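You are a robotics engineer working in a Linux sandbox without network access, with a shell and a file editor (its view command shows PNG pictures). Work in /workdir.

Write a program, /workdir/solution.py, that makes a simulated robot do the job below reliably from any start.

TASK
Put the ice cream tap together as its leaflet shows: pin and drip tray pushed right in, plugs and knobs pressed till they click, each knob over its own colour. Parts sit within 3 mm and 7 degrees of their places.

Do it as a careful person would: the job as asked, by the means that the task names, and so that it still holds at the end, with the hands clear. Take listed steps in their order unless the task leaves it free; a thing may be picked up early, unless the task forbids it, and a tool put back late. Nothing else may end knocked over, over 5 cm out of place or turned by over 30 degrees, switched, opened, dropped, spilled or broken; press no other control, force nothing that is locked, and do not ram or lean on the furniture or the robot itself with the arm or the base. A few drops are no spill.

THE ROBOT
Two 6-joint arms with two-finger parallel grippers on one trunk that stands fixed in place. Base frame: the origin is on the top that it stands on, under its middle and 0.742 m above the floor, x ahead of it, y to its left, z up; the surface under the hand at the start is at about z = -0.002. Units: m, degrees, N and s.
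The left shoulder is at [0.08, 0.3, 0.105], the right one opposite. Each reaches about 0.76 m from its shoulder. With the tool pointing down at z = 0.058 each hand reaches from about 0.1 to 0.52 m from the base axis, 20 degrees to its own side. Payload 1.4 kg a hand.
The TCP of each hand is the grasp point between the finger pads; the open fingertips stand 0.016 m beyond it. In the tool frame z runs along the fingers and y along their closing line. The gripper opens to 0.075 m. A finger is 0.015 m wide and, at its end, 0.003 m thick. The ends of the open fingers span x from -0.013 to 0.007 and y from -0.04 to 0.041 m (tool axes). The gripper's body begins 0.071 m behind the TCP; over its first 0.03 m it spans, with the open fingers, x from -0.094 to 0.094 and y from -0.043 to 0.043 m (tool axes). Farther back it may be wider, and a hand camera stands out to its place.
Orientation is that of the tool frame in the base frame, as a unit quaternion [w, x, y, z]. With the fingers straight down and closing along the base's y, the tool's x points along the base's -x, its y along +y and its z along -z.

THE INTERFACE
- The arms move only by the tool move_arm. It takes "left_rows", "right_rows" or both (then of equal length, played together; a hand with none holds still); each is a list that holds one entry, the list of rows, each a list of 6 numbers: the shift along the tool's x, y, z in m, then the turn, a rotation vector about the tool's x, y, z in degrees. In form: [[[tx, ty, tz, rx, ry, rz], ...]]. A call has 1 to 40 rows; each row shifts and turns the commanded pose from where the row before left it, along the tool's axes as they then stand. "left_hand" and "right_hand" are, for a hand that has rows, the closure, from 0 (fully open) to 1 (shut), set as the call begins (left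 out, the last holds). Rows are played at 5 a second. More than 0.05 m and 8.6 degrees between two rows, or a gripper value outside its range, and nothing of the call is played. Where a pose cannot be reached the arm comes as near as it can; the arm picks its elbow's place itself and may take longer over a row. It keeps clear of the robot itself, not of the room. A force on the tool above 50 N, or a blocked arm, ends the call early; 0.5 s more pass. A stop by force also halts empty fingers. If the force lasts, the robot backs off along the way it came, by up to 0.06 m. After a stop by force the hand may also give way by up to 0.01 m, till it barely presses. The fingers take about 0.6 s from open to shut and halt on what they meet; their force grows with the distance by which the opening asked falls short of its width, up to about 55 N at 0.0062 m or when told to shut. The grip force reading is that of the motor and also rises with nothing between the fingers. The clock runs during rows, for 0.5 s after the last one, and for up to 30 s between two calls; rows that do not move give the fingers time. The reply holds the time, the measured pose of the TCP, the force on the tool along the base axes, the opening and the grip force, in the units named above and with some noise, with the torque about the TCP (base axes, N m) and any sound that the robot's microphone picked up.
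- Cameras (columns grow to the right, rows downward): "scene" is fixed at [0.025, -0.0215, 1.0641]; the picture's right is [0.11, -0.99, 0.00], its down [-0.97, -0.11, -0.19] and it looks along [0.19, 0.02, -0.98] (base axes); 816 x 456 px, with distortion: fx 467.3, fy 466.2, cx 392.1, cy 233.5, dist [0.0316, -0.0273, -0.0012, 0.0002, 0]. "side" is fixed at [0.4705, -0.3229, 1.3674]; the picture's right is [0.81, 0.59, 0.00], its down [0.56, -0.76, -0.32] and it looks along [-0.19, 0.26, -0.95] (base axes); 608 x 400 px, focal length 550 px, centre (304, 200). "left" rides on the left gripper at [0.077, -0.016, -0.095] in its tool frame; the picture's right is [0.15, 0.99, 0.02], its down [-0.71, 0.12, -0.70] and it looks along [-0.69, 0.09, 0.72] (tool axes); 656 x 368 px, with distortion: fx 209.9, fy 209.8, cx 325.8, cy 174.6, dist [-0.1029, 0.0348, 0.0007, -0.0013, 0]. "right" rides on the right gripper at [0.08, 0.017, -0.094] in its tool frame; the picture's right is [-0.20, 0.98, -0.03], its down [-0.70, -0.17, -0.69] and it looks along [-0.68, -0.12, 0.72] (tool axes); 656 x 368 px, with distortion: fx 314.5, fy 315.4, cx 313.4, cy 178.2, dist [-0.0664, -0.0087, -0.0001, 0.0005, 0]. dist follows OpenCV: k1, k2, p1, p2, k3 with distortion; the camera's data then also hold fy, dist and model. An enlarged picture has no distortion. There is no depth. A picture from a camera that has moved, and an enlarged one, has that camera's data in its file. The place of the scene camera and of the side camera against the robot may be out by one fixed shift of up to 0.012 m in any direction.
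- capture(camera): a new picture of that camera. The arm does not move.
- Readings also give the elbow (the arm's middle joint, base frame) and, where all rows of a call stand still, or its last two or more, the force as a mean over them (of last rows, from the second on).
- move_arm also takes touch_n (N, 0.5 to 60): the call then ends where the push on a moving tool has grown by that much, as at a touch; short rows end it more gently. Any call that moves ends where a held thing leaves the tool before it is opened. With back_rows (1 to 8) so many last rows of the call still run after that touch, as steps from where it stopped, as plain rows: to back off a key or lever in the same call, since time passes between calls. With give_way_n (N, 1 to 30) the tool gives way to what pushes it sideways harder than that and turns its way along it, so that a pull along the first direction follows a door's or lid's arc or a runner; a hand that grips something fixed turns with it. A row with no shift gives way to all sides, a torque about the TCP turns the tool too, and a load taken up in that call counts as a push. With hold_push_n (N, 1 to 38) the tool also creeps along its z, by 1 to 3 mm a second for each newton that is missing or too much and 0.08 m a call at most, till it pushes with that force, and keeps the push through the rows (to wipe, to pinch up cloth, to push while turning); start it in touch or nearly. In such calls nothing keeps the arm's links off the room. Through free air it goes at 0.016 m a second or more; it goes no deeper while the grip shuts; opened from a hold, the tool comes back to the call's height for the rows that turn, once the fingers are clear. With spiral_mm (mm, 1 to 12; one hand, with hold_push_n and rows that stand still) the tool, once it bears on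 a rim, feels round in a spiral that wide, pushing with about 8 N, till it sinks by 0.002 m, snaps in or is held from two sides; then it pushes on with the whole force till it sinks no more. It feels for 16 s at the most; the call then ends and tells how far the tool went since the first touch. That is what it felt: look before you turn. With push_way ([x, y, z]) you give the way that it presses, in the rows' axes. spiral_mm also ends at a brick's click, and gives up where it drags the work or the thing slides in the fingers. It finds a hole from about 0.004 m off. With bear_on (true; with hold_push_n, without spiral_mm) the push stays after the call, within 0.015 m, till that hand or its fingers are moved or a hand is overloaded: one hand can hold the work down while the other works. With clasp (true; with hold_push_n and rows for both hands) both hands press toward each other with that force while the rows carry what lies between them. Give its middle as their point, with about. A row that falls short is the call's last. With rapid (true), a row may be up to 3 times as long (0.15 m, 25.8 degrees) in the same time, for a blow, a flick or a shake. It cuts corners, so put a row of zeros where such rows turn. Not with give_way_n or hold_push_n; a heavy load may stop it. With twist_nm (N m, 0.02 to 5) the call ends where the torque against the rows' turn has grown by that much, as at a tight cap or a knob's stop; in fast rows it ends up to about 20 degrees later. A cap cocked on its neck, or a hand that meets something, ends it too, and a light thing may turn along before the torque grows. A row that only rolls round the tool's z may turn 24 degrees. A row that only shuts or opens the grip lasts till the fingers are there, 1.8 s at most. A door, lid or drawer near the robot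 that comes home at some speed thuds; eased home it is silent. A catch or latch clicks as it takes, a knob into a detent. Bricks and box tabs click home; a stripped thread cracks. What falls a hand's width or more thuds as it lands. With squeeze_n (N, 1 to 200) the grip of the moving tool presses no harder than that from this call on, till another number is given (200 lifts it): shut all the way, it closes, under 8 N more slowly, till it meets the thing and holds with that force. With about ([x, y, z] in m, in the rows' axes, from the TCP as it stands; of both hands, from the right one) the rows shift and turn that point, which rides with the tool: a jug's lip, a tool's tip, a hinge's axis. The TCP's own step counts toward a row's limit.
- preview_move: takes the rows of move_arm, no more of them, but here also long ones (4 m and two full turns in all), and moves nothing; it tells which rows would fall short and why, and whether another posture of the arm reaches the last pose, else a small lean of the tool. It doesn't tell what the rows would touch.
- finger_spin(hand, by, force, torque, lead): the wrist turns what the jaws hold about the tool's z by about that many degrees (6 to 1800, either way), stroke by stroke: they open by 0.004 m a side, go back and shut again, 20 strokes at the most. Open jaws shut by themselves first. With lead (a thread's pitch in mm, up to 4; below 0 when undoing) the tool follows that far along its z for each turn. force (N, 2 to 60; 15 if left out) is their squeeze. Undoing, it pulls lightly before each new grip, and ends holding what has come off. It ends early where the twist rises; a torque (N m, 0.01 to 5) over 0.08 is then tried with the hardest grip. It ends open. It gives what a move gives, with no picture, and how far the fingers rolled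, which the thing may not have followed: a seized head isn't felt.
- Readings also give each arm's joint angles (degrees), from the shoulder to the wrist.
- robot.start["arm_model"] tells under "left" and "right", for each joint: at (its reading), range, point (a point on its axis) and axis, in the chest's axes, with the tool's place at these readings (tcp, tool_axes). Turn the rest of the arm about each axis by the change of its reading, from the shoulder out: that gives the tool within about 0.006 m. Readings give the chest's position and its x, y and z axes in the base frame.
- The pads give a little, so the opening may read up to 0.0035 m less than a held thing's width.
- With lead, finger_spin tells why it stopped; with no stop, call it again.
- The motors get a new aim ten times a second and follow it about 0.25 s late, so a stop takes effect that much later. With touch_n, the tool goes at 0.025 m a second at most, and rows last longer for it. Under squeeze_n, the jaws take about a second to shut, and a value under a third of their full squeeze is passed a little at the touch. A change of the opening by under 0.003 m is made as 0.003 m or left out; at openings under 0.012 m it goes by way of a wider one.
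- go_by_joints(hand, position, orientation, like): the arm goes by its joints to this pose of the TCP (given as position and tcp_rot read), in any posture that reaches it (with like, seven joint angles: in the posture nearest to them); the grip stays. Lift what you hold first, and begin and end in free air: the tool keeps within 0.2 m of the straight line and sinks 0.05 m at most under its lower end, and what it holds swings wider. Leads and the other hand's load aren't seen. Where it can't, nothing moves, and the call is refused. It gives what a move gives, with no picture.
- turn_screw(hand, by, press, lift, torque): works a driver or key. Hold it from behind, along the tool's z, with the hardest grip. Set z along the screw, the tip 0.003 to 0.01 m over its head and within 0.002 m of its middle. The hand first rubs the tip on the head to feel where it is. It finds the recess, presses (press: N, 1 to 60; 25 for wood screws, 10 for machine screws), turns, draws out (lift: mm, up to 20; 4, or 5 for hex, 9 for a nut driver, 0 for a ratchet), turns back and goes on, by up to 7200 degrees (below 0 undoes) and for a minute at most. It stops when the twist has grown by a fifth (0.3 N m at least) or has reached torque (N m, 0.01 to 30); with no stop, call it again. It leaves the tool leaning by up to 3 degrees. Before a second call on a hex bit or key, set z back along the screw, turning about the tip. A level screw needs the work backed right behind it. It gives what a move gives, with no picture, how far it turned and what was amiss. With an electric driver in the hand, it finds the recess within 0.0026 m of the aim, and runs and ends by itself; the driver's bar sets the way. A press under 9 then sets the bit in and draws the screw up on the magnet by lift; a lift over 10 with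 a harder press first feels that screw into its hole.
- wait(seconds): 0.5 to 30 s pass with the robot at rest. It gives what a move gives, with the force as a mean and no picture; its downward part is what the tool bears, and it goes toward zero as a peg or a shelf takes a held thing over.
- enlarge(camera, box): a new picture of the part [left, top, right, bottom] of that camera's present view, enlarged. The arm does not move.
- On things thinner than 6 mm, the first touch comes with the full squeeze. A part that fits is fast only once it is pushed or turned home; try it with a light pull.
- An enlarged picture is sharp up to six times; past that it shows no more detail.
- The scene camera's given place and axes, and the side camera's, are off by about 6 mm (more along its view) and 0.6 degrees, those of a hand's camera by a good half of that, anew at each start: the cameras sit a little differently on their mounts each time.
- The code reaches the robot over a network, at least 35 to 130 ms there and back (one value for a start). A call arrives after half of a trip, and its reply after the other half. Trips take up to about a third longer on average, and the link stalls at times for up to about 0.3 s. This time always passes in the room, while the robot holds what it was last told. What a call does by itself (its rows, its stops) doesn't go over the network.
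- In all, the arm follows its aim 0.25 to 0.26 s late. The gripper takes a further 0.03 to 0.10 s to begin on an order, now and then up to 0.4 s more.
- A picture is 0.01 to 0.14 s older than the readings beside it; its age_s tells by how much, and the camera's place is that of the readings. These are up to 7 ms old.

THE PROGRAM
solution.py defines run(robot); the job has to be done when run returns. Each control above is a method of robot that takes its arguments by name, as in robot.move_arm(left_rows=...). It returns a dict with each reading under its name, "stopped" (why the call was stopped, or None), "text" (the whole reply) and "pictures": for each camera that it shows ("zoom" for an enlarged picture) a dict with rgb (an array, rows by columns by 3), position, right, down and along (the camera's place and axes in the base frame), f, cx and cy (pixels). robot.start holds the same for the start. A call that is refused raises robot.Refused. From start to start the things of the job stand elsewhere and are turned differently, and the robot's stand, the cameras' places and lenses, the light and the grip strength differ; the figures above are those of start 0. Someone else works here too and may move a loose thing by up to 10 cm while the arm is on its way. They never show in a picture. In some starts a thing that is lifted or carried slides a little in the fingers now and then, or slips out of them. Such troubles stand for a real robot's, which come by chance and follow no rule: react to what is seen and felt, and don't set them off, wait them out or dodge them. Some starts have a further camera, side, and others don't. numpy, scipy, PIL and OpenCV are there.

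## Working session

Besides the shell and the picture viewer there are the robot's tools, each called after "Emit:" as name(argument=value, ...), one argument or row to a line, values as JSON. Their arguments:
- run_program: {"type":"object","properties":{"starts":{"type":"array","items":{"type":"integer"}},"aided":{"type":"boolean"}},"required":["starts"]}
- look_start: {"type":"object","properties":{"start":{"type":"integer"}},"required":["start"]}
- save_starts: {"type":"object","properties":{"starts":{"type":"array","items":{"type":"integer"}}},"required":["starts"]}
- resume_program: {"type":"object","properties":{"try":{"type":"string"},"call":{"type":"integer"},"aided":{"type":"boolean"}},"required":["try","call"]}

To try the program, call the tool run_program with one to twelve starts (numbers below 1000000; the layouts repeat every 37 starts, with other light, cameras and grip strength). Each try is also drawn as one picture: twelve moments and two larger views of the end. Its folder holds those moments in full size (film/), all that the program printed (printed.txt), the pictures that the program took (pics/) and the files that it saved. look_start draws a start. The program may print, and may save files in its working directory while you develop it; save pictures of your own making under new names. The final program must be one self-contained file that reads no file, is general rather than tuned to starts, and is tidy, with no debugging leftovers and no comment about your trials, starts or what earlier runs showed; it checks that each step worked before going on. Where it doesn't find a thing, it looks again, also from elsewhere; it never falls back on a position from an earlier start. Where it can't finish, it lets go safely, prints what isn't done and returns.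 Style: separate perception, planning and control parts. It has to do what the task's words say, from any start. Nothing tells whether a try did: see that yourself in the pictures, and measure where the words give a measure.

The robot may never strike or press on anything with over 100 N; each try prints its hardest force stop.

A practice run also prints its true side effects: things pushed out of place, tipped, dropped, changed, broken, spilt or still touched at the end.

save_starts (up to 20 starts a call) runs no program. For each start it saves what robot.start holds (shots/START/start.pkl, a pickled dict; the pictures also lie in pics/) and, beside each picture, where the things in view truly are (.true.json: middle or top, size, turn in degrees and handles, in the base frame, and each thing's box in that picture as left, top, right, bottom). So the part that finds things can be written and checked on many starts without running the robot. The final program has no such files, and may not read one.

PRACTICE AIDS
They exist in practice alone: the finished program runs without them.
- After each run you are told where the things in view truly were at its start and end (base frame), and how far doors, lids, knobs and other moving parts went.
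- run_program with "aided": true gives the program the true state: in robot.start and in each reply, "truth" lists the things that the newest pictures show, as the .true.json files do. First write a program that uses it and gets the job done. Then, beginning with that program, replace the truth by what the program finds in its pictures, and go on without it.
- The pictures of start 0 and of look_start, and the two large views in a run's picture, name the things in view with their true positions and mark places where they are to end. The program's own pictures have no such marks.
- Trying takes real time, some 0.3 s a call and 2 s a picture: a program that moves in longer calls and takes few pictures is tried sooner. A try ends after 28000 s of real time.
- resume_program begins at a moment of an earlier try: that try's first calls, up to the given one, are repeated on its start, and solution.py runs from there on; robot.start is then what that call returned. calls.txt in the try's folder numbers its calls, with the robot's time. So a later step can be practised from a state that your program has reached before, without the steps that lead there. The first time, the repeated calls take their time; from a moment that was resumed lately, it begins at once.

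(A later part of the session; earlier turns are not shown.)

```bash
cd /workdir && cat src/j_job.py
```

```text
from i_control import *

# ======================================================================================
# Control: both arms at the job
# ======================================================================================

# Postures of the left arm that sweep the table, but for the first joint, and that joint's angles.
SWEEPS = (((-20, 14, 84, 20, 90), (12, -15, -42, -69)), ((8, -14, 84, -20, -90), (-50, -25, 0, 25, 50)))
SETBACKS, SETBACKS_IN_A_ROW = 20, 4


def box_around(points, margin):
    return np.concatenate([point + corners([-margin] * 3, [margin] * 3) for point in np.reshape(points, (-1, 3))])


def has_slipped(planned, in_hand):
    return (slip_between(planned, in_hand) > [6 * MM, 8 * DEG]).any()


class Job:
    def __init__(self, robot):
        self.world = World(robot.start)
        self.drivers = {arm: Driver(robot, self.world, arm) for arm in self.world.arms}
        self.steps, self.surveys, self.failures, self.attempt = [], 0, 0, None

    # Getting about

    def space_for(self, arm, postures=()):
        """The space around an arm, with the other arm in it. Arms that are already close may stay so."""
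        other = self.world.other(arm)
        space = Space(self.world).beside(other, [other.q, *postures], load_of(other, self.world.scale))
        space.closeness = max(0.01 - space.from_other_arm(arm, arm.q[None], load_of(arm, self.world.scale))[0], 0.0)
        return space

    def travel(self, arm, goal, width=None, ahead=(), make_way=True):
        """Takes an arm to a posture. The other arm makes way for that and for the postures ahead."""
        driver, load = self.drivers[arm], load_of(arm, self.world.scale)
        for swing in (None, 0, 40 * DEG)[:3 if make_way else 1]:
            if swing is None or self.park(self.world.other(arm), swing) or self.park(arm):
                space = self.space_for(arm)
                route = space.route(arm, arm.q, goal, arm.width if width is None else width, load)
                if route and space.from_other_arm(arm, np.vstack(route), load).min() > 0.002 \
                        and space.from_other_arm(arm, np.vstack([goal, *ahead]), load).min() > 0.012:
                    break
        else:
            return False
        up, across, down = route
        if len(up):
            driver.follow(up + driver.band.mean(0))
        driver.renew_aim()
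        driver.follow(across + driver.band.mean(0), width)
        lack = np.abs(across[-1] - arm.q).max()
        driver.aim_known &= lack < 2.2 * DEG
        if lack > 6 * DEG:
            driver.aim = arm.read
            raise Setback('the %s arm did not get where it was sent' % arm.hand)
        driver.renew_aim()
        if len(down):
            driver.follow(down + driver.lag)
        log('travel', arm.hand, [len(leg) for leg in route], (goal / DEG).round(), 'lack', ((goal - arm.q) / DEG).round(1))  # DEV
        return True

    def park(self, arm, swing=0.0):
        """Takes an arm to its place of rest, swung outward by so much."""
        goal = (PARK + swing * np.eye(6)[0]) * arm.mirror
        return norm(arm.q - goal) < 3 * DEG or self.travel(arm, goal, make_way=False)

    def park_both(self):
        for arm in self.world.arms + self.world.arms[:1]:
            self.park(arm)

    def reach(self, arm, tools, width=None):
        """Takes an arm to the first of some tool poses, with room for the others."""
        postures = arm.joints_for(np.array(tools))[0]
        self.attempt = arm, postures[0]
        if not self.travel(arm, postures[0], width, postures[1:]):
            raise Setback('no free way for the %s arm' % arm.hand)
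        return postures

    def face(self, arm, points, dislike, without=None, postures=None):
        """Takes an arm's camera to where it sees these points, clear of the other arm's postures.
        Gives the line of sight, or None."""
        world = self.world
        space = Space(world) if postures is None else self.space_for(arm, postures)
        space.closeness = 0.0
        blockers = world.blockers(without) + (world.overview.blockers[1:] if world.overview else [])
        if postures is not None:
            other = world.other(arm)
            blockers += hand_nodes(Node(other.tool_at([other.q, *postures][-1]), shapes=PALM + WRIST), other.width)
        for posture in plan_looks(space, arm, points, blockers, dislike):
            if self.travel(arm, posture, make_way=postures is None):
                return unit(points.mean(0) - (arm.tool @ arm.mount())[:3, 3])
        return None

    # Looking the bench over

    def survey(self):
        """Finds the tap, the loose parts and what else stands about. Each time it looks from new places."""
        world, views = self.world, []
        turn = (0, 9, -9, 5, -5)[self.surveys % 5]
        for arm in world.arms:
            for rest, firsts in SWEEPS:
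                for first in firsts:
                    if self.travel(arm, np.array([first + turn, *rest]) * DEG * arm.mirror, WIDE_OPEN):
                        views.append(self.drivers[arm].look())
            self.park(arm)
        if not self.surveys:
            world.learn_cameras(views)
        self.surveys += 1
        first_time = world.overview is None
        if (first_time or len(world.track_tap(views, 6 * MM, SURE)) < 3) and not world.find_tap(views):
            raise Setback('the tap is not in sight')
        close = [view for arm in world.arms for view in self.circle_tap(arm, 3 if first_time else 1)]
        if first_time:
            world.find_tap(close, moved=False)
        if len(set(world.track_tap(views * first_time + close, 6 * MM, SURE))) < 2 * first_time:
            raise Setback('the tap is not seen by both hands')
        log('cal', world.calibration.state[:5], *[(arm.errors / Arm.SPREAD).round(1) for arm in world.arms])  # DEV
        if not world.flavours and not world.read_labels(views + close):
            raise Setback('the labels cannot be read')
        dump('survey', (world, views + close))  # DEV
        self.steps = self.steps or leaflet_steps(world.flavours)
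        self.check_seats([seat for seat in self.unlocked_seats() if seat.part])
        former = world.take_stock(views + close)
        log('stock', [(part.kind.name[:5], round(part.support, 2)) for part in world.parts])  # DEV
        self.clear_doubts(former)
        self.check_seats([seat for seat in self.unlocked_seats() if not (first_time or seat.part) and world.missing(seat.kind)])
        show_map(world)  # DEV

    def circle_tap(self, arm, count):
        """Views of what is behind the tap, of its front, and of its top."""
        top = [(x, y, TOP + 2) for x in (-10, 50) for y in (-75, 75)]
        behind = [(x, y, 25) for x in (85, 115) for y in (-100, -35, 35, 100)] + [(20, y, 25) for y in (-125, 125)]
        front = [(FRONT - 3, y, TOP - 25) for y in ROWS]
        sights, views = [], []
        for points, dip in ((behind + top, 70), (front + top, 35), (top, 50))[:count]:
            sight = self.face(arm, self.world.on_tap(points), unlike(sights, dip * DEG))
            if sight is not None:
                sights.append(sight)
                views.append(self.drivers[arm].look())
        self.park(arm)
        return views

    def inspect(self, kind, place, expected=None):
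        """Looks closely, from two sides, for a part at a place."""
        world, sights, views = self.world, [], []
        points = apply(expected.frame, kind.cover * world.scale * MM) if expected else box_around(place + 0.02 * EZ, 0.015)
        for arm in sorted(world.arms, key=lambda arm: norm(arm.kinematics.base - place)):
            while len(views) < 2:
                sight = self.face(arm, points, unlike(sights, 48 * DEG), expected)
                if sight is None:
                    break
                sights.append(sight)
                views.append(self.drivers[arm].look(points, 0.022 if expected else min(kind.radius, 100) * MM))
        return world.recognise(kind, views, place, 0.02, expected) if views else None

    def clear_doubts(self, former):
        """Inspects the parts that the wide views leave unsure. For those still missing, it inspects where
        they were before, and where the wide views show something like them."""
        world = self.world
        for part in [part for kind in STOCK for part in world.loose(kind) if part.support < 0.5]:
            seen = self.inspect(part.kind, part.middle(world.scale), part)
            world.parts = [other for other in world.parts if other is not part] + [seen] * bool(seen)
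            world.draw_map()
        for kind in [kind for kind in STOCK if world.missing(kind)]:
            taken = world.explained(8 * MM)
            before = [part.middle(world.scale) * [1, 1, 0] + EZ * world.table for part in former if part.kind is kind]
            before = [place for place in before if not taken[cell_of(place)]]
            leads = [place for place in world.overview.leads(kind, taken)
                     if min(norm(place - arm.kinematics.base) for arm in world.arms) < 0.65]
            near = before[0] if before else world.calibration.tap[:3, 3]
            for place in before + sorted(leads[:8], key=lambda place: norm(place - near))[:4]:
                seen = self.inspect(kind, place) if world.missing(kind) else None
                if seen and not world.explained(0)[cell_of(seen.middle(world.scale))]:
                    world.parts.append(seen)
                    world.draw_map()

    # Taking parts up and putting them down

    def pick(self, transfer):
        """Takes a part off the table. Gives False where it lies otherwise than the plan had it."""
        world, part, arm = self.world, transfer.part, transfer.arm
        driver, kind, planned = self.drivers[arm], part.kind, part.frame @ transfer.grasp
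        points, width = apply(part.frame, kind.cover * world.scale * MM), transfer.width + 2 * transfer.margin
        peek = plan_peek(Space(world), arm, backed_off(planned, HOVER), points, width)
        self.reach(arm, [peek, backed_off(planned, HOVER), planned], width)
        seen = world.recognise(kind, [driver.look(points, 0.02)], part.middle(world.scale), 0.015, part)
        if seen is None:
            raise Setback('the %s is not where it was' % kind.name)
        part.frame = seen.frame
        tool = min(part.frame @ kind.turns @ transfer.grasp, key=lambda option: norm(option - planned))
        if norm((tool - planned)[:3, 3]) > 8 * MM or norm(twist_between(planned, tool)[3:]) > 14 * DEG \
                or arm.joints_for(tool)[1] < 0:
            return False
        driver.glide(backed_off(tool, HOVER), 0.06)
        driver.settle(backed_off(tool, HOVER), 3 * MM)
        way = unit((tool - backed_off(tool, HOVER))[:3, 3])
        if driver.feed(backed_off(tool, HOVER), way, HOVER * np.array([0.3, 0.6, 0.85, 1])) < HOVER - 5 * MM:
            raise Setback('the fingers meet something over the %s' % kind.name)
        miss = driver.settle(tool, 1.3 * MM, tries=3)
        driver.grip(0.0)
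        log('picked', kind.name, 'miss %.1f width %.1f' % (miss / MM, arm.width / MM))  # DEV
        if not -5 * MM < arm.width - transfer.width < 3.5 * MM:
            driver.grip(max(width, arm.width + 8 * MM))
            raise Setback('the fingers missed the %s' % kind.name)
        in_hand = inverse(arm.tool) @ part.frame
        grip = inverse(part.frame) @ tool @ PINCH
        part.in_hand, arm.held = squared(shift(-EY * (in_hand @ grip)[1, 3]) @ in_hand), part
        driver.glide(backed_off(tool, HOVER), 0.025)
        self.check_grip(arm)
        if not self.watch_hand(arm):
            raise Setback('the %s is not seen in the fingers' % kind.name)
        return True

    def watch_hand(self, arm):
        return self.world.watch_held([self.drivers[arm].look(arm.held.skin(self.world.scale), 0.02)], 0.3)

    def has_lost(self, arm):
        return arm.width < min(arm.held.kind.width / 4, 3) * MM

    def check_grip(self, arm):
        if self.has_lost(arm):
            raise Setback('the %s has slipped out of the fingers' % arm.held.kind.name)

    def let_go(self, arm, margin):
        driver, part = self.drivers[arm], arm.held
        driver.relax()
        part.in_hand, arm.held = None, None
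        driver.grip(arm.width + (2 * margin + 1.5) * MM)
        driver.glide(backed_off(arm.tool, 0.02), 0.008)

    def put_down(self, arm, frames):
        """Puts the held part on the table, in whichever of these poses is easiest."""
        world, driver, part = self.world, self.drivers[arm], arm.held
        for _ in range(3):
            planned, tool = part.in_hand, plan_put_down(world, arm, np.array(frames))
            if tool is None:
                raise Setback('the %s cannot be put down as it is held' % part.kind.name)
            self.reach(arm, [backed_off(tool, HOVER), tool])
            self.check_grip(arm)
            self.watch_hand(arm)
            if not has_slipped(planned, part.in_hand):
                tool = tool @ planned @ inverse(part.in_hand)
                break
        above = shift(8 * MM * EZ) @ tool
        driver.glide(above, 0.012)
        driver.settle(above, 1.5 * MM)
        driver.feed(above, -EZ, np.array([3, 6, 8, 9]) * MM, 6)
        self.let_go(arm, 10)

    # Seating

    def post_witness(self, arm, postures, points, part):
        """Brings the other arm's camera to where it sees these points from another side. Gives the arms
        that can look."""
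        other = self.world.other(arm)
        own_sight = unit(points.mean(0) - (arm.tool_at(postures[-1]) @ arm.mount())[:3, 3])
        return [arm] + [other] * (self.face(other, points, unlike([own_sight], 30 * DEG), part, postures) is not None)

    def views_of(self, lookers, points):
        """Views of some points and of the nearest part of the tap's top; the calibration learns from them."""
        middle = apply(inverse(self.world.calibration.tap), points.mean(0)) / MM
        points = np.vstack([points, self.world.on_tap(np.clip(middle, (HINGE_X, -70, TOP), (PLUG_X, 70, TOP)))])
        views = [self.drivers[arm].look(points, 0.04) for arm in lookers]
        self.world.calibration.loosen_tap(0.15 * MM)
        stand = [Node(self.world.calibration.tap, shapes=STAND, scale=self.world.scale, traced=middle[2] < TOP / 2)]
        if not self.world.track_tap(views, 4 * MM, 0.38, stand) and len(views) != 1:
            raise Setback('the tap is not where it was')
        return views

    def insert(self, arm, seat):
        """Takes the held part into its seat as far as the fingers can, and lets go."""
        world, driver, part = self.world, self.drivers[arm], arm.held
        size, planned = world.scale * MM, plan_seating(world, arm, seat)
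        if planned is None:
            raise Setback('the %s cannot be seated as it is held' % part.kind.name)
        part.in_hand = planned

        def tool_at(short):
            lift = seat.lift * MM + 6 * MM * (short >= seat.entry + 8 and not seat.way[2])
            return shift(EZ * lift) @ world.seat_frame(seat, short) @ inverse(part.in_hand)

        def shown():
            return np.vstack([part.skin(world.scale), mouth])

        def observe(slack):
            self.check_grip(arm)
            seen = world.watch_held(self.views_of(lookers, shown()), slack)
            log('offset', np.array(world.offset(seat, part)) / [1, 1, DEG])  # DEV
            return seen

        def go_to(short, tolerance):
            if has_slipped(planned, part.in_hand):
                raise Slipped('the %s keeps slipping in the fingers' % part.kind.name)
            driver.glide(tool_at(short), 0.007)
            miss = driver.settle(tool_at(short), tolerance, apply(part.in_hand, seat.lead * size), world.way(seat))
            log('settled %.1f' % (miss / MM))  # DEV

        def line_up(short):
            if world.offset(seat, part)[0] > seat.entry + 8 and not seat.way[2]:
                go_to(max(world.offset(seat, part)[0], seat.entry + 12), 2 * MM)
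                go_to(seat.entry + 8, 3 * MM)
            for _ in range(4):
                go_to(short, 0.8 * MM)
                if not observe(0.3):
                    raise Setback('the %s is not seen in the fingers' % part.kind.name)
                if world.offset(seat, part)[1] < max(1.5, 1.7 * seat.lift):
                    return

        def back_out():
            depth = seat.entry + 8 - world.offset(seat, part)[0]
            driver.glide(shift(-world.way(seat) * max(depth, 1) * size) @ arm.tool, 0.006, False)

        def leave():
            part.seat, seat.part, seat.clicked = seat, part, driver.clicks > 0
            self.let_go(arm, 6)

        postures = self.reach(arm, [tool_at(short) for short in (seat.entry + STANDOFF, seat.release, seat.entry)])
        mouth = apply(world.seat_frame(seat, seat.entry + 2), seat.lead * size)
        near = part.kind.cover[np.linalg.norm(part.kind.cover - seat.lead, axis=1) < 45]
        points = np.vstack([apply(world.seat_frame(seat, seat.entry + 3), near * size), [mouth] * 5])
        lookers = self.post_witness(arm, postures, points, part)
        if not observe(1):
            raise Setback('the %s is not seen in the fingers' % part.kind.name)
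        start = seat.entry + 4
        length = start - seat.release + 0.5
        marks = [mark for mark in (2, 4, 6, 8.5, 11.5, 15, *range(19, 200, 5)) if mark < length - 1] + [length] * 2
        sideways, bias = seat.sideways @ world.calibration.tap[:3, :3].T, np.zeros(2)
        try:
            for aside in np.array([0, 2.5, -2.5, 5, -5]) * MM * (part.kind is TRAY):
                line_up(start)
                driver.clicks, line = 0, shift((bias + [aside, 0]) @ sideways) @ tool_at(start)
                driver.feed(line, world.way(seat), np.array(marks) * size, sideways=sideways)
                driver.relax()
                observe(0.3)
                short, beside, turned = world.offset(seat, part)
                if short < seat.caught and beside < 8.5 and turned < 12 * DEG:
                    break
                miss = apply(part.frame, seat.lead * size) - apply(world.seat_frame(seat), seat.lead * size)
                bias = bias / 2 - np.clip(sideways @ miss / 2, -MM, MM)
                back_out()
                observe(0.6)
            else:
                raise Setback('the %s does not go in' % part.kind.name)
        except Setback:
            with contextlib.suppress(Setback):
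                back_out()
            if world.offset(seat, part)[0] < seat.entry - 2:
                leave()
            raise
        leave()
        self.judge(seat, self.views_of(lookers, shown()))

    def deliver(self, arm, seat):
        for _ in range(2):
            with contextlib.suppress(Slipped):
                self.insert(arm, seat)
            if not arm.held:
                return
        self.insert(arm, seat)

    def judge(self, seat, views):
        """Notes whether the part in a seat is home. Tells whether it was seen."""
        seen = self.world.watch_seated(seat, views)
        if seen:
            short, beside, turned = self.world.offset(seat, seat.part)
            near = short < (2.5 if seat.clicked or seat.done else 1.5) and beside < 4 + seat.lift and turned < 7 * DEG
            seat.done = near and (seat.clicked or not seat.clicks)
        return seen

    def check_seats(self, seats):
        """Looks which of these seats hold a part, and whether it is home."""
        world, lookers, sights = self.world, [], []
        covers = [apply(world.seat_frame(seat), seat.kind.cover * world.scale * MM) for seat in seats]
        for arm in world.arms if seats else []:
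            sight = self.face(arm, np.vstack(covers), unlike(sights, 40 * DEG), postures=[] if lookers else None)
            if sight is not None:
                lookers, sights = lookers + [arm], sights + [sight]
        for seat, cover in zip(seats, covers):
            views = self.views_of(lookers, cover)
            done = seat.done  # DEV
            world.parts = [part for part in world.parts if part is not seat.part]
            seat.part = seat.part or Part(seat.kind, world.seat_frame(seat, min(seat.entry, 60)))
            if self.judge(seat, views):
                seat.part.seat = seat
                world.parts.append(seat.part)
            else:
                seat.part, seat.done = None, False
            log('checked', seat.kind.name, done, seat.done, bool(seat.part))  # DEV

    def push_home(self, seat):
        """Pushes a part with shut fingers till it is home, and has clicked where it should."""
        world, part = self.world, seat.part
        size, way = world.scale * MM, world.way(seat)

        def tail():
            return apply(part.frame, seat.tail * size)

        planned, short = tail(), max(world.offset(seat, part)[0], 0)
        arm, touch, width = plan_push(world, part, planned, way, short * size)
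        if arm is None:
            raise Setback('there is no room to push the %s' % part.kind.name)
        driver = self.drivers[arm]
        postures = self.reach(arm, [shift(way * ahead) @ touch for ahead in (-0.015, short * size + 0.035, -0.015)], width)
        lookers = self.post_witness(arm, postures, box_around(planned + way * (short * size + 0.005), 0.008), part)
        for force in (30, 38, 42, 0) if seat.clicks else (12, 25, 40, 0) if way[2] else (6, 9, 9, 0):
            if not self.judge(seat, self.views_of(lookers, part.skin(world.scale))):
                raise Setback('the %s is not seen in its seat' % part.kind.name)
            short = world.offset(seat, part)[0]
            if seat.done:
                return
            if not force:
                raise Setback('the %s does not go home' % part.kind.name)
            start = shift(tail() - planned - way * 0.005) @ touch
            driver.glide(start, 0.006)
            driver.settle(start, 1.0 * MM, way=way)
            free, driver.clicks = arm.force, 0
            driver.feed(start, way, np.arange(3, short + 12, 3) * MM, 4)
            for push in np.linspace(0, force, math.ceil(force / 6) + 1)[1:]:
                if driver.clicks:
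                    break
                reached = (arm.tool - start)[:3, 3] @ way
                driver.bear(arm.joints_for(shift(way * reached) @ start)[0] + driver.band.mean(0), way * push)
                log('  press', push, arm.force - free, ((arm.tool - start)[:3, 3] / MM).round(1), (twist_between(start, arm.tool)[3:] / DEG).round(1))  # DEV
            seat.clicked |= driver.clicks > 0 or (force > 40 and short < 1.2)
            driver.relax()
            driver.glide(shift(-way * 0.016) @ arm.tool, 0.009)

    def fill(self, seats):
        """Fills one of these seats, the one farthest from where its parts lie."""
        world = self.world
        lying = [part.frame[:3, 3] for seat in seats for part in world.loose(seat.kind)]
        seats = sorted(seats, key=lambda seat: -sum(norm(world.on_tap(seat.place) - place) for place in lying))
        seats = [seat for seat in seats if world.loose(seat.kind)]
        if not seats:
            raise Setback('a part is not in sight')
        seats = [seat for seat in seats if seat.kind is seats[0].kind]
        for attempt in range(7):
            transfers = plan_transfers(world, seats, 2.5 + 0.5 * attempt)
            if not transfers:
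                break
            transfer = min(transfers, key=lambda option: seats.index(option.seat))
            log('transfer', transfer.part.kind.name, transfer.seat.place, transfer.arm.hand, round(transfer.cost, 1), 'lean', round(math.atan2(-transfer.grasp[2, 0], -transfer.grasp[2, 2]) / DEG), transfer.stopover and (len(transfer.stopover), transfer.stopover[0][:3, 3], transfer.width, transfer.margin))  # DEV
            if not self.pick(transfer):
                continue
            if transfer.stopover is None:
                return self.deliver(transfer.arm, transfer.seat)
            self.put_down(transfer.arm, transfer.stopover)
        raise Setback('the %s cannot be brought to its seat' % seats[0].kind.name)

    # The whole job

    def begin(self):
        for arm, driver in self.drivers.items():
            raised = pose(tool_axes(0, 15 * DEG), arm.read[:3, 3] + [-0.085, 0, 0.07])
            driver.send([blend(arm.read, raised, share) for share in (0.2, 0.5, 0.8, 1)])
            driver.follow([PARK * arm.mirror])

    def clear_hands(self):
        """Puts down what the hands still hold, and parks them."""
        world = self.world
        for arm, driver in self.drivers.items():
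            driver.relax()
            if arm.held and self.has_lost(arm):
                world.drop(arm)
            if arm.held:
                self.put_down(arm, [frame for frame, _ in stopovers(world, Space(world), arm.held.kind)])
        self.park_both()

    def unlocked_seats(self):
        """The seats of the step in hand, and those of the levers while no pin holds them."""
        for before, step in zip([[]] + self.steps, self.steps):
            if not all(seat.done for seat in step):
                return [seat for seat in before * (step[0].kind is PIN) + step if not (seat.clicks and seat.done)]
        return []

    def assemble(self):
        for step in self.steps:
            while not all(seat.done for seat in step):
                checkpoint(self)  # DEV
                count, waiting = sum(seat.done for seat in step), [seat for seat in step if seat.part and not seat.done]
                if waiting:
                    self.push_home(waiting[0])
                else:
                    self.fill([seat for seat in step if not seat.part])
                if step[0].kind is LEVER and all(seat.done for seat in step):
                    self.check_seats(step)
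                    if not all(seat.done for seat in step):
                        raise Setback('a lever has shifted')
                if sum(seat.done for seat in step) > count:
                    self.failures, self.world.mishaps = 0, []

    def note_setback(self, setback):
        log('SETBACK', setback)  # DEV
        print('Setback:', setback)
        self.world.mishaps += [self.attempt] * bool(self.attempt)
        self.failures, self.attempt = self.failures + 1, None

    def finish(self):
        """Leaves the hands empty and clear, and tells what is not done."""
        for _ in range(4):
            try:
                self.clear_hands()
                break
            except Setback as setback:
                self.note_setback(setback)
        for arm, driver in self.drivers.items():
            with contextlib.suppress(Setback):
                if arm.held:
                    height = arm.held.skin(self.world.scale)[:, 2].min() - self.world.table
                    driver.feed(arm.tool, -EZ, np.arange(0, max(height, 0) + 5 * MM, 4 * MM), 6)
                    self.let_go(arm, 10)
                    self.park(arm)
        undone = [seat.kind.name for step in self.steps for seat in step if not seat.done] if self.steps else ['all steps']
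        log('FINISH', undone)  # DEV
        print('Not done: ' + ', '.join(undone) if undone else 'The tap is put together.')

    def work(self):
        for count in range(SETBACKS):
            try:
                if count or self.surveys:
                    self.clear_hands()
                else:
                    self.begin()
                self.survey()
                self.assemble()
                break
            except Setback as setback:
                self.note_setback(setback)
            if self.failures >= SETBACKS_IN_A_ROW:
                break
        self.finish()


def run(robot):
    Job(robot).work()
```

```bash
cd /workdir && sed -n 890,1005p runs/024_start49/dbg/log.txt | cut -c1-210; cat dev/sum.sh; ls runs/024_start49/dbg | sed -n '/^10[5-9]/p;/^11/p' | tr '\n' ' '
```

```text
[1056 1715s]   tap left 0.67 431 [-0.4 -0.5  0.2 -0.   0.   0.1]
[1056 1715s] seated 0.69 77 [-0.367  0.311  0.437]
[1056 1715s] CHECKPOINT real 1988 cpu 239 pics 239
[1056 1715s] transfer drip tray [-43.   0.   8.] right 0.6 lean 0 None
[1057 1720s] travel left [0, 1, 0] [ 25. -25.   0.  75.   0.   0.] lack [ 1.2 -0.2 -0.6  0.5 -0.6  1.2]
[1060 1726s] travel right [1, 1, 1] [ 63.  -4.  22.  66.   4. -29.] lack [ 0.1 -0.1  0.2 -0.4  0.   0.1]
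[1061 1726s] recognise drip tray 0.76 1.0 [ 0.212 -0.041  0.003] (0.69, array([  -1.6,    1.6,    1.7,    0.1,   -0.9, -179.9]))
[1064 1731s]   feed 12.0 reached 12.0 push 3.6 behind 1.0  [-1.5  0.2 -0.  -0.1  0.1  0.2]
[1065 1732s]   feed 24.0 reached 23.7 push 3.2 behind 0.6  [ 0.   0.5  0.   0.1 -0.1  0.1]
[1066 1733s]   feed 34.0 reached 34.2 push 3.4 behind 1.1  [-0.1 -0.3 -0.   0.   0.1 -0.1]
[1067 1734s]   feed 40.0 reached 39.1 push 3.6 behind 1.0  [ 1.3  0.3  0.  -0.   0.  -0.1]
[1069 1737s] picked drip tray miss 1.0 width 2.4
[1072 1740s] held 0.88 66 [ 0.   0.  -0.4  0.1 -0.2  0.1] [130. 135.]
[1075 1746s] travel right [5, 8, 2] [ 54.  25.   6.  64.  -0. -45.] lack [ 0.   0.1 -0.4  0.4 -0.  -0.3]
[1076 1751s] travel left [0, 1, 0] [ -4.   4.  15.  83. -51.  65.] lack [ 0.1  0.4  0.1  1.  -0.8  1.1]
[1078 1751s]   tap right 0.69 197 [-1.1 -0.7 -0.3 -0.2 -0.2 -0.2]
[1078 1751s]   tap left 0.48 263 [-1.4  0.8  1.4  0.1  0.1 -0.4]
[1078 1751s] held 0.66 120 [ 5.8 -0.2  3.2  0.2 -0.5 -0.3] [117. 116. 166.  -3. -49. -45. -48.]
[1078 1751s] offset [66.205  6.036  0.571]
[1082 1761s] travel right [9, 8, 2] [ 55.  26.   3.  66.  -1. -44.] lack [-0.2  0.3 -0.3  0.2 -0.4 -0.1]
[1083 1763s] travel left [0, 1, 0] [ -4.   4.  15.  83. -52.  65.] lack [ 0.1  0.4  0.   1.  -1.   0.9]
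[1085 1763s]   tap right 0.67 204 [-0.6 -0.  -0.4 -0.2  0.2 -0.2]
[1085 1763s]   tap left 0.52 265 [-0.5 -0.3 -0.7  0.  -0.   0.2]
[1085 1763s] held 0.58 128 [-0.2 -0.4 -0.1 -0.  -0.3  0.1] [137.  97. 139.   4. -43. -70. -70.]
[1085 1763s] offset [66.25   7.364  0.652]
[1087 1767s] settled 1.7
[1089 1769s] settled 1.3
[1095 1775s] settled 0.9
[1097 1775s]   tap right 0.77 120 [ 0.1  0.4 -0.3 -0.1  0.3 -0. ]
[1097 1775s]   tap left 0.47 231 [-0.3  1.   1.3  0.1  0.2 -0.3]
[1097 1775s] held 0.46 131 [ 0.1 -0.1  0.3 -0.   0.1  0. ] [ 74.  77.  70.  38. -40. -44. -42.]
[1097 1775s] offset [53.616  0.719  0.155]
[1098 1778s]   feed 2.0 reached 1.9 push 2.6 behind 0.3  [ 0.8 -0.   0.5  0.   0.2  0.3]
[1099 1779s]   feed 4.1 reached 4.1 push 1.7 behind -0.7  [-1.3  0.  -2.   0.  -0.3 -0.1]
[1100 1780s]   feed 6.1 reached 6.1 push 3.6 behind -0.8  [ 0.8  0.  -0.7 -0.1 -0.1  0. ]
[1101 1781s]   feed 8.7 reached 7.7 push 5.1 behind -0.5  [ 0.3 -0.   1.  -0.3  0.3  0. ]
[1102 1782s]   feed 12.7 reached 9.4 push 4.2 behind 1.3  [-0.2 -0.   0.3 -0.6  0.2 -0.2]
[1104 1788s]   feed 12.7 reached 10.4 push 2.1 behind 6.6 STIR [ 0.2  0.  -4.9 -0.9 -0.2 -0.4]
[1107 1790s]   tap right 0.77 117 [-0.3 -0.4 -0.3 -0.1 -0.   0.1]
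[1107 1790s]   tap left 0.42 231 [ 0.1  0.7  1.4  0.1  0.1 -0.2]
[1107 1790s] held 0.48 117 [-0.1  0.  -0.1  0.  -0.   0. ] [ 77.  79.  82.  21.  -3.  -9. -75.]
[1107 1790s] offset [44.939  5.541  1.181]
[1114 1798s]   tap right 0.76 199 [-0.  -0.2 -0.4  0.  -0.   0.2]
[1114 1798s]   tap left 0.47 248 [-1.1  0.4 -1.1  0.1  0.1  0.5]
[1114 1798s] seated 0.45 180 [49.474  2.858  4.491]
[1114 1798s] CHECKPOINT real 2069 cpu 251 pics 251
[1116 1807s] travel right [4, 2, 0] [-25. -25.   0.  75.  -0.  -0.] lack [-0.1  0.2  0.1 -0.1  0.1  0.3]
[1118 1815s] travel left [0, 6, 2] [-79.  33.   8.  48.  34.  98.] lack [-0.1  0.2 -0.1  0.1  0.2 -0.2]
[1119 1821s] travel right [0, 1, 0] [  -3.   11.    9.   82.   41. -103.] lack [ 0.2  0.9  0.2  0.3  0.3 -0.6]
[1121 1821s]   tap left 0.66 136 [-0.9  1.4  0.   0.3 -0.   0.3]
[1121 1821s]   tap right 0.45 339 [ 3.9  1.6 -0.3  0.4 -0.3  0.2]
[1121 1821s] seated 0.45 224 [49.075  1.988  5.894]
[1124 1824s]   feed 3.0 reached 3.8 push -0.4 behind -0.1  [-0.7 -1.4  1.   0.4  0.1  0.2]
[1125 1825s]   feed 6.0 reached 5.4 push -0.2 behind -0.3  [-0.4 -0.9  0.6  0.2  0.1  0. ]
[1126 1826s]   feed 9.0 reached 8.9 push 0.2 behind 0.0  [-0.9  0.2  1.2 -0.  -0.2 -0.2]
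[1127 1828s]   feed 12.0 reached 11.7 push -0.2 behind 0.1  [-0.2 -0.   0.3  0.  -0.1  0.5]
[1128 1828s]   feed 15.0 reached 13.9 push -0.1 behind 0.3  [-0.3 -0.6  0.4  0.1 -0.1  0.2]
[1129 1830s]   feed 18.0 reached 17.5 push 0.7 behind 1.0  [-0.1  2.2  0.1 -0.5  0.1 -0. ]
[1130 1831s]   feed 21.0 reached 21.2 push 1.0 behind 0.8  [-0.   0.2  0.  -0.1 -0.  -0.1]
[1131 1832s]   feed 24.0 reached 21.3 push 1.6 behind 3.5  [ 0.4  1.9 -0.6 -0.3 -0.2  0.1]
[1132 1833s]   feed 27.0 reached 22.9 push 2.4 behind 6.5  [-0.   3.9  0.  -0.8 -0.3 -0.3]
[1133 1834s]   feed 30.0 reached 22.7 push 3.9 behind 10.6  [-2.7  1.8  3.9 -0.7 -1.3  0. ]
[1134 1835s]   feed 33.0 reached 22.8 push 4.6 behind 14.9  [-1.6  1.7  2.2 -0.4 -1.3  0.2]
[1135 1836s]   press 6.0 [-3.6 -0.1 -2.7] [24.7 -3.7 -0. ] [-1.6 -0.4 -1.5]
[1140 1839s]   tap left 0.68 155 [-0.8  0.7 -0.6  0.2  0.2  0. ]
[1140 1839s]   tap right 0.43 334 [ 1.7  1.7 -0.3  0.3 -0.3 -0. ]
[1140 1839s] seated 0.17 207 [49.087  1.988  5.894]
[1140 1839s] SETBACK the drip tray is not seen in its seat
[1144 1852s] travel left [6, 2, 0] [ 25. -25.   0.  75.   0.   0.] lack [ 0.8  0.1 -0.4  0.6 -0.8  0.1]
[1145 1858s] travel right [0, 1, 0] [-25. -25.   0.  75.  -0.  -0.] lack [-0.  -0.  -0.6 -0.5 -0.6  0.6]
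[1146 1862s] travel left [0, 1, 0] [ 17. -20.  14.  84.  20.  90.] lack [ 0.5  0.2 -0.2  0.5  0.3  1. ]
[1148 1865s] travel left [0, 1, 0] [-10. -20.  14.  84.  20.  90.] lack [-0.3  0.1 -0.5  0.8  0.4 -0.2]
[1150 1868s] travel left [0, 1, 0] [-37. -20.  14.  84.  20.  90.] lack [-0.3  0.2 -1.   0.5  0.3 -0.3]
[1152 1870s] travel left [0, 1, 0] [-64. -20.  14.  84.  20.  90.] lack [-0.8  0.  -0.7  0.4  0.7 -0.5]
[1154 1878s] travel left [0, 1, 0] [-45.   8. -14.  84. -20. -90.] lack [ 0.1  0.3 -0.6 -0.3 -0.4 -0.6]
[1156 1880s] travel left [0, 1, 0] [-20.   8. -14.  84. -20. -90.] lack [ 0.6 -0.5  0.4  0.2 -0.7  0.7]
[1158 1883s] travel left [0, 1, 0] [  5.   8. -14.  84. -20. -90.] lack [ 0.9 -0.2 -0.1 -0.2 -0.7  1.1]
[1160 1886s] travel left [0, 1, 0] [ 30.   8. -14.  84. -20. -90.] lack [ 1.1  0.5 -0.7  0.4 -0.5  1.1]
[1162 1888s] travel left [0, 1, 0] [ 55.   8. -14.  84. -20. -90.] lack [ 0.9  0.8 -1.2  0.4 -0.6  0.7]
[1164 1894s] travel left [0, 1, 0] [ 25. -25.   0.  75.   0.   0.] lack [ 0.7 -0.3 -0.  -0.3 -0.4  1.3]
[1165 1898s] travel right [0, 1, 0] [-17. -20.  14.  84. -20. -90.] lack [ 0.6  0.4  0.2  0.6 -0.9 -0.1]
[1167 1901s] travel right [0, 1, 0] [ 10. -20.  14.  84. -20. -90.] lack [ 0.6  0.3 -0.   0.7 -0.8  0.6]
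[1169 1904s] travel right [0, 1, 0] [ 37. -20.  14.  84. -20. -90.] lack [ 0.3  0.9 -0.6  0.4 -0.5  0.7]
[1171 1906s] travel right [0, 1, 0] [ 64. -20.  14.  84. -20. -90.] lack [ 0.4  1.1 -1.2  0.4 -0.4  0.7]
[1173 1914s] travel right [0, 1, 0] [ 45.   8. -14.  84.  20.  90.] lack [-0.   0.7 -0.4 -0.3  0.4  0.5]
[1175 1916s] travel right [0, 1, 0] [ 20.   8. -14.  84.  20.  90.] lack [ 0.   0.2 -0.5  0.6  0.5  0. ]
[1177 1919s] travel right [0, 1, 0] [ -5.   8. -14.  84.  20.  90.] lack [-0.2  0.2 -0.3  0.1  0.5 -0.1]
[1179 1922s] travel right [0, 1, 0] [-30.   8. -14.  84.  20.  90.] lack [-0.3  0.9 -0.9  0.2  0.5 -0.4]
[1181 1924s] travel right [0, 1, 0] [-55.   8. -14.  84.  20.  90.] lack [-0.2  0.8 -0.9  0.1  0.5 -0.1]
[1183 1930s] travel right [0, 1, 0] [-25. -25.   0.  75.  -0.  -0.] lack [ 0.6  0.1 -0.  -0.4 -0.5 -0.3]
[1183 1930s]   tap left 0.76 100 [-0.1  0.1  1.4  0.3  0.1  0.3]
[1183 1930s]   tap left 0.63 378 [ 0.5  0.4 -0.4  0.2 -0.1 -0.1]
[1183 1930s]   tap left 0.71 318 [-0.8  0.2  0.4 -0.1  0.2 -0.2]
[1183 1930s]   tap left 0.63 234 [-0.   1.6  0.3  0.   0.1 -0.3]
[1183 1930s]   tap right 0.69 316 [ 0.2 -0.3 -0.5  0.1 -0.1 -0.2]
[1183 1930s]   tap right 0.7 394 [-1.1 -0.2 -0.2  0.  -0.1 -0.2]
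[1183 1930s]   tap right 0.79 119 [ 1.   0.1 -0.1  0.1  0.1  0.1]
[1183 1930s]   tap right 0.6 356 [ 1.8 -0.   1.   0.  -0.2 -0. ]
[1183 1930s]   tap right 0.68 181 [ 1.5 -0.6 -0.5 -0.2 -0.1 -0.1]
[1184 1936s] travel left [0, 1, 0] [-21.  31. -30.  66. -35. -93.] lack [-0.2  0.   0.6 -1.  -0.4 -0.2]
[1186 1940s] travel left [0, 1, 0] [ 25. -25.   0.  75.   0.   0.] lack [ 1.5 -0.1  0.2  0.2 -0.6  1.5]
[1187 1945s] travel right [0, 1, 0] [ 17.  25. -32.  83.  20. 112.] lack [ 0.2  0.9 -0.3 -0.2  0.7  0.3]
[1189 1950s] travel right [0, 1, 0] [-25. -25.   0.  75.  -0.  -0.] lack [-0.3  0.2  0.1 -0.5 -0.4 -0.7]
[1189 1950s]   tap left 0.58 374 [-1.1  0.1  0.1  0.2  0.3  0.1]
[1189 1950s]   tap right 0.56 382 [ 1.2 -2.  -0.  -0.1 -0.3 -0.4]
[1189 1950s] cal [ 0.426 -0.061 -0.008  0.073  1.018] [ 0.  -0.3  0.1 -1.5  0.3 -0.   0.2 -0.   0.  -0.   0.3  0.1  0.   0.2  0.2  0.2  0.5  0.1  0.1  0.8  0.2 -0.2 -0.4  0.   0.4  0.5 -1.  -0.7  0.1 -0. ] [-0.
[1190 1955s] travel left [0, 1, 0] [-38.  -4.  22.  44. -24. -12.] lack [-0.1  0.5  0.5 -0.8 -0.7 -0.3]
[1191 1959s] travel right [0, 1, 0] [ 11. -13.  27.  62.  29. -18.] lack [-0.   0.7  0.4 -0.5  0.4 -0.6]
[1193 1959s]   tap left 0.62 478 [-0.5 -0.4 -0.4  0.1 -0.1  0.1]
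[1193 1959s]   tap right 0.59 472 [ 0.7 -0.2 -0.   0.1  0.1 -0. ]
[1193 1959s] seated 0.24 204 [49.087  1.988  5.894]
[1193 1959s] checked drip tray False False False
[1193 1959s] stock [('valve', 0.74), ('valve', 0.7), ('valve', 0.63), ('plug', 0.72), ('plug', 0.68), ('berry', 0.7), ('cocoa', 0.83), ('pin', 0.57), ('lever', 0.55), ('lever', 0.56), ('lever', 0.6), ('vanil', 
[1194 1976s] travel right [0, 2, 0] [  8.   8.   1.  42.  -8. 101.] lack [ 0.4  1.1 -1.  -0.  -0.7  0.4]
[1196 1980s] travel right [0, 1, 0] [ 2. -0. 16. 36.  0. 61.] lack [-0.3 -0.1  0.1 -0.1  0.3 -0.5]
[1197 1980s] recognise drip tray 0.23 1.0 [ 0.698 -0.341  0.002] (0.23, array([ 3.4,  2.6, -0. , -0. ,  0. , -1.4]))
#!/bin/bash
# sum.sh run : one line per start
for d in /workdir/runs/$(printf %03d $1)_start*; do echo "== ${d##*_}: $(grep -c 'picked' $d/dbg/log.txt) picks, $(grep -c "heard" $d/dbg/log.txt) sounds"; grep "SETBACK\|FINISH\|END\|Error\|thud" $d/dbg/log.txt | cut -c1-170; done
1056_ck.pkl 1056_seated.jpg 1056_watch_seated.pkl 1061_rec.jpg 1061_recognise.pkl 1072_held.jpg 1072_watch_held.pkl 1078_held.jpg 1078_watch_held.pkl 1085_held.jpg 1085_watch_held.pkl 1097_held.jpg 1097_watch_held.pkl 1107_held.jpg 1107_watch_held.pkl 1114_ck.pkl 1114_seated.jpg 1114_watch_seated.pkl 1121_seated.jpg 1121_watch_seated.pkl 1140_seated.jpg 1140_watch_seated.pkl 1189_survey.pkl 1193_seated.jpg 1193_watch_seated.pkl 1197_rec.jpg 1197_recognise.pkl 
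```

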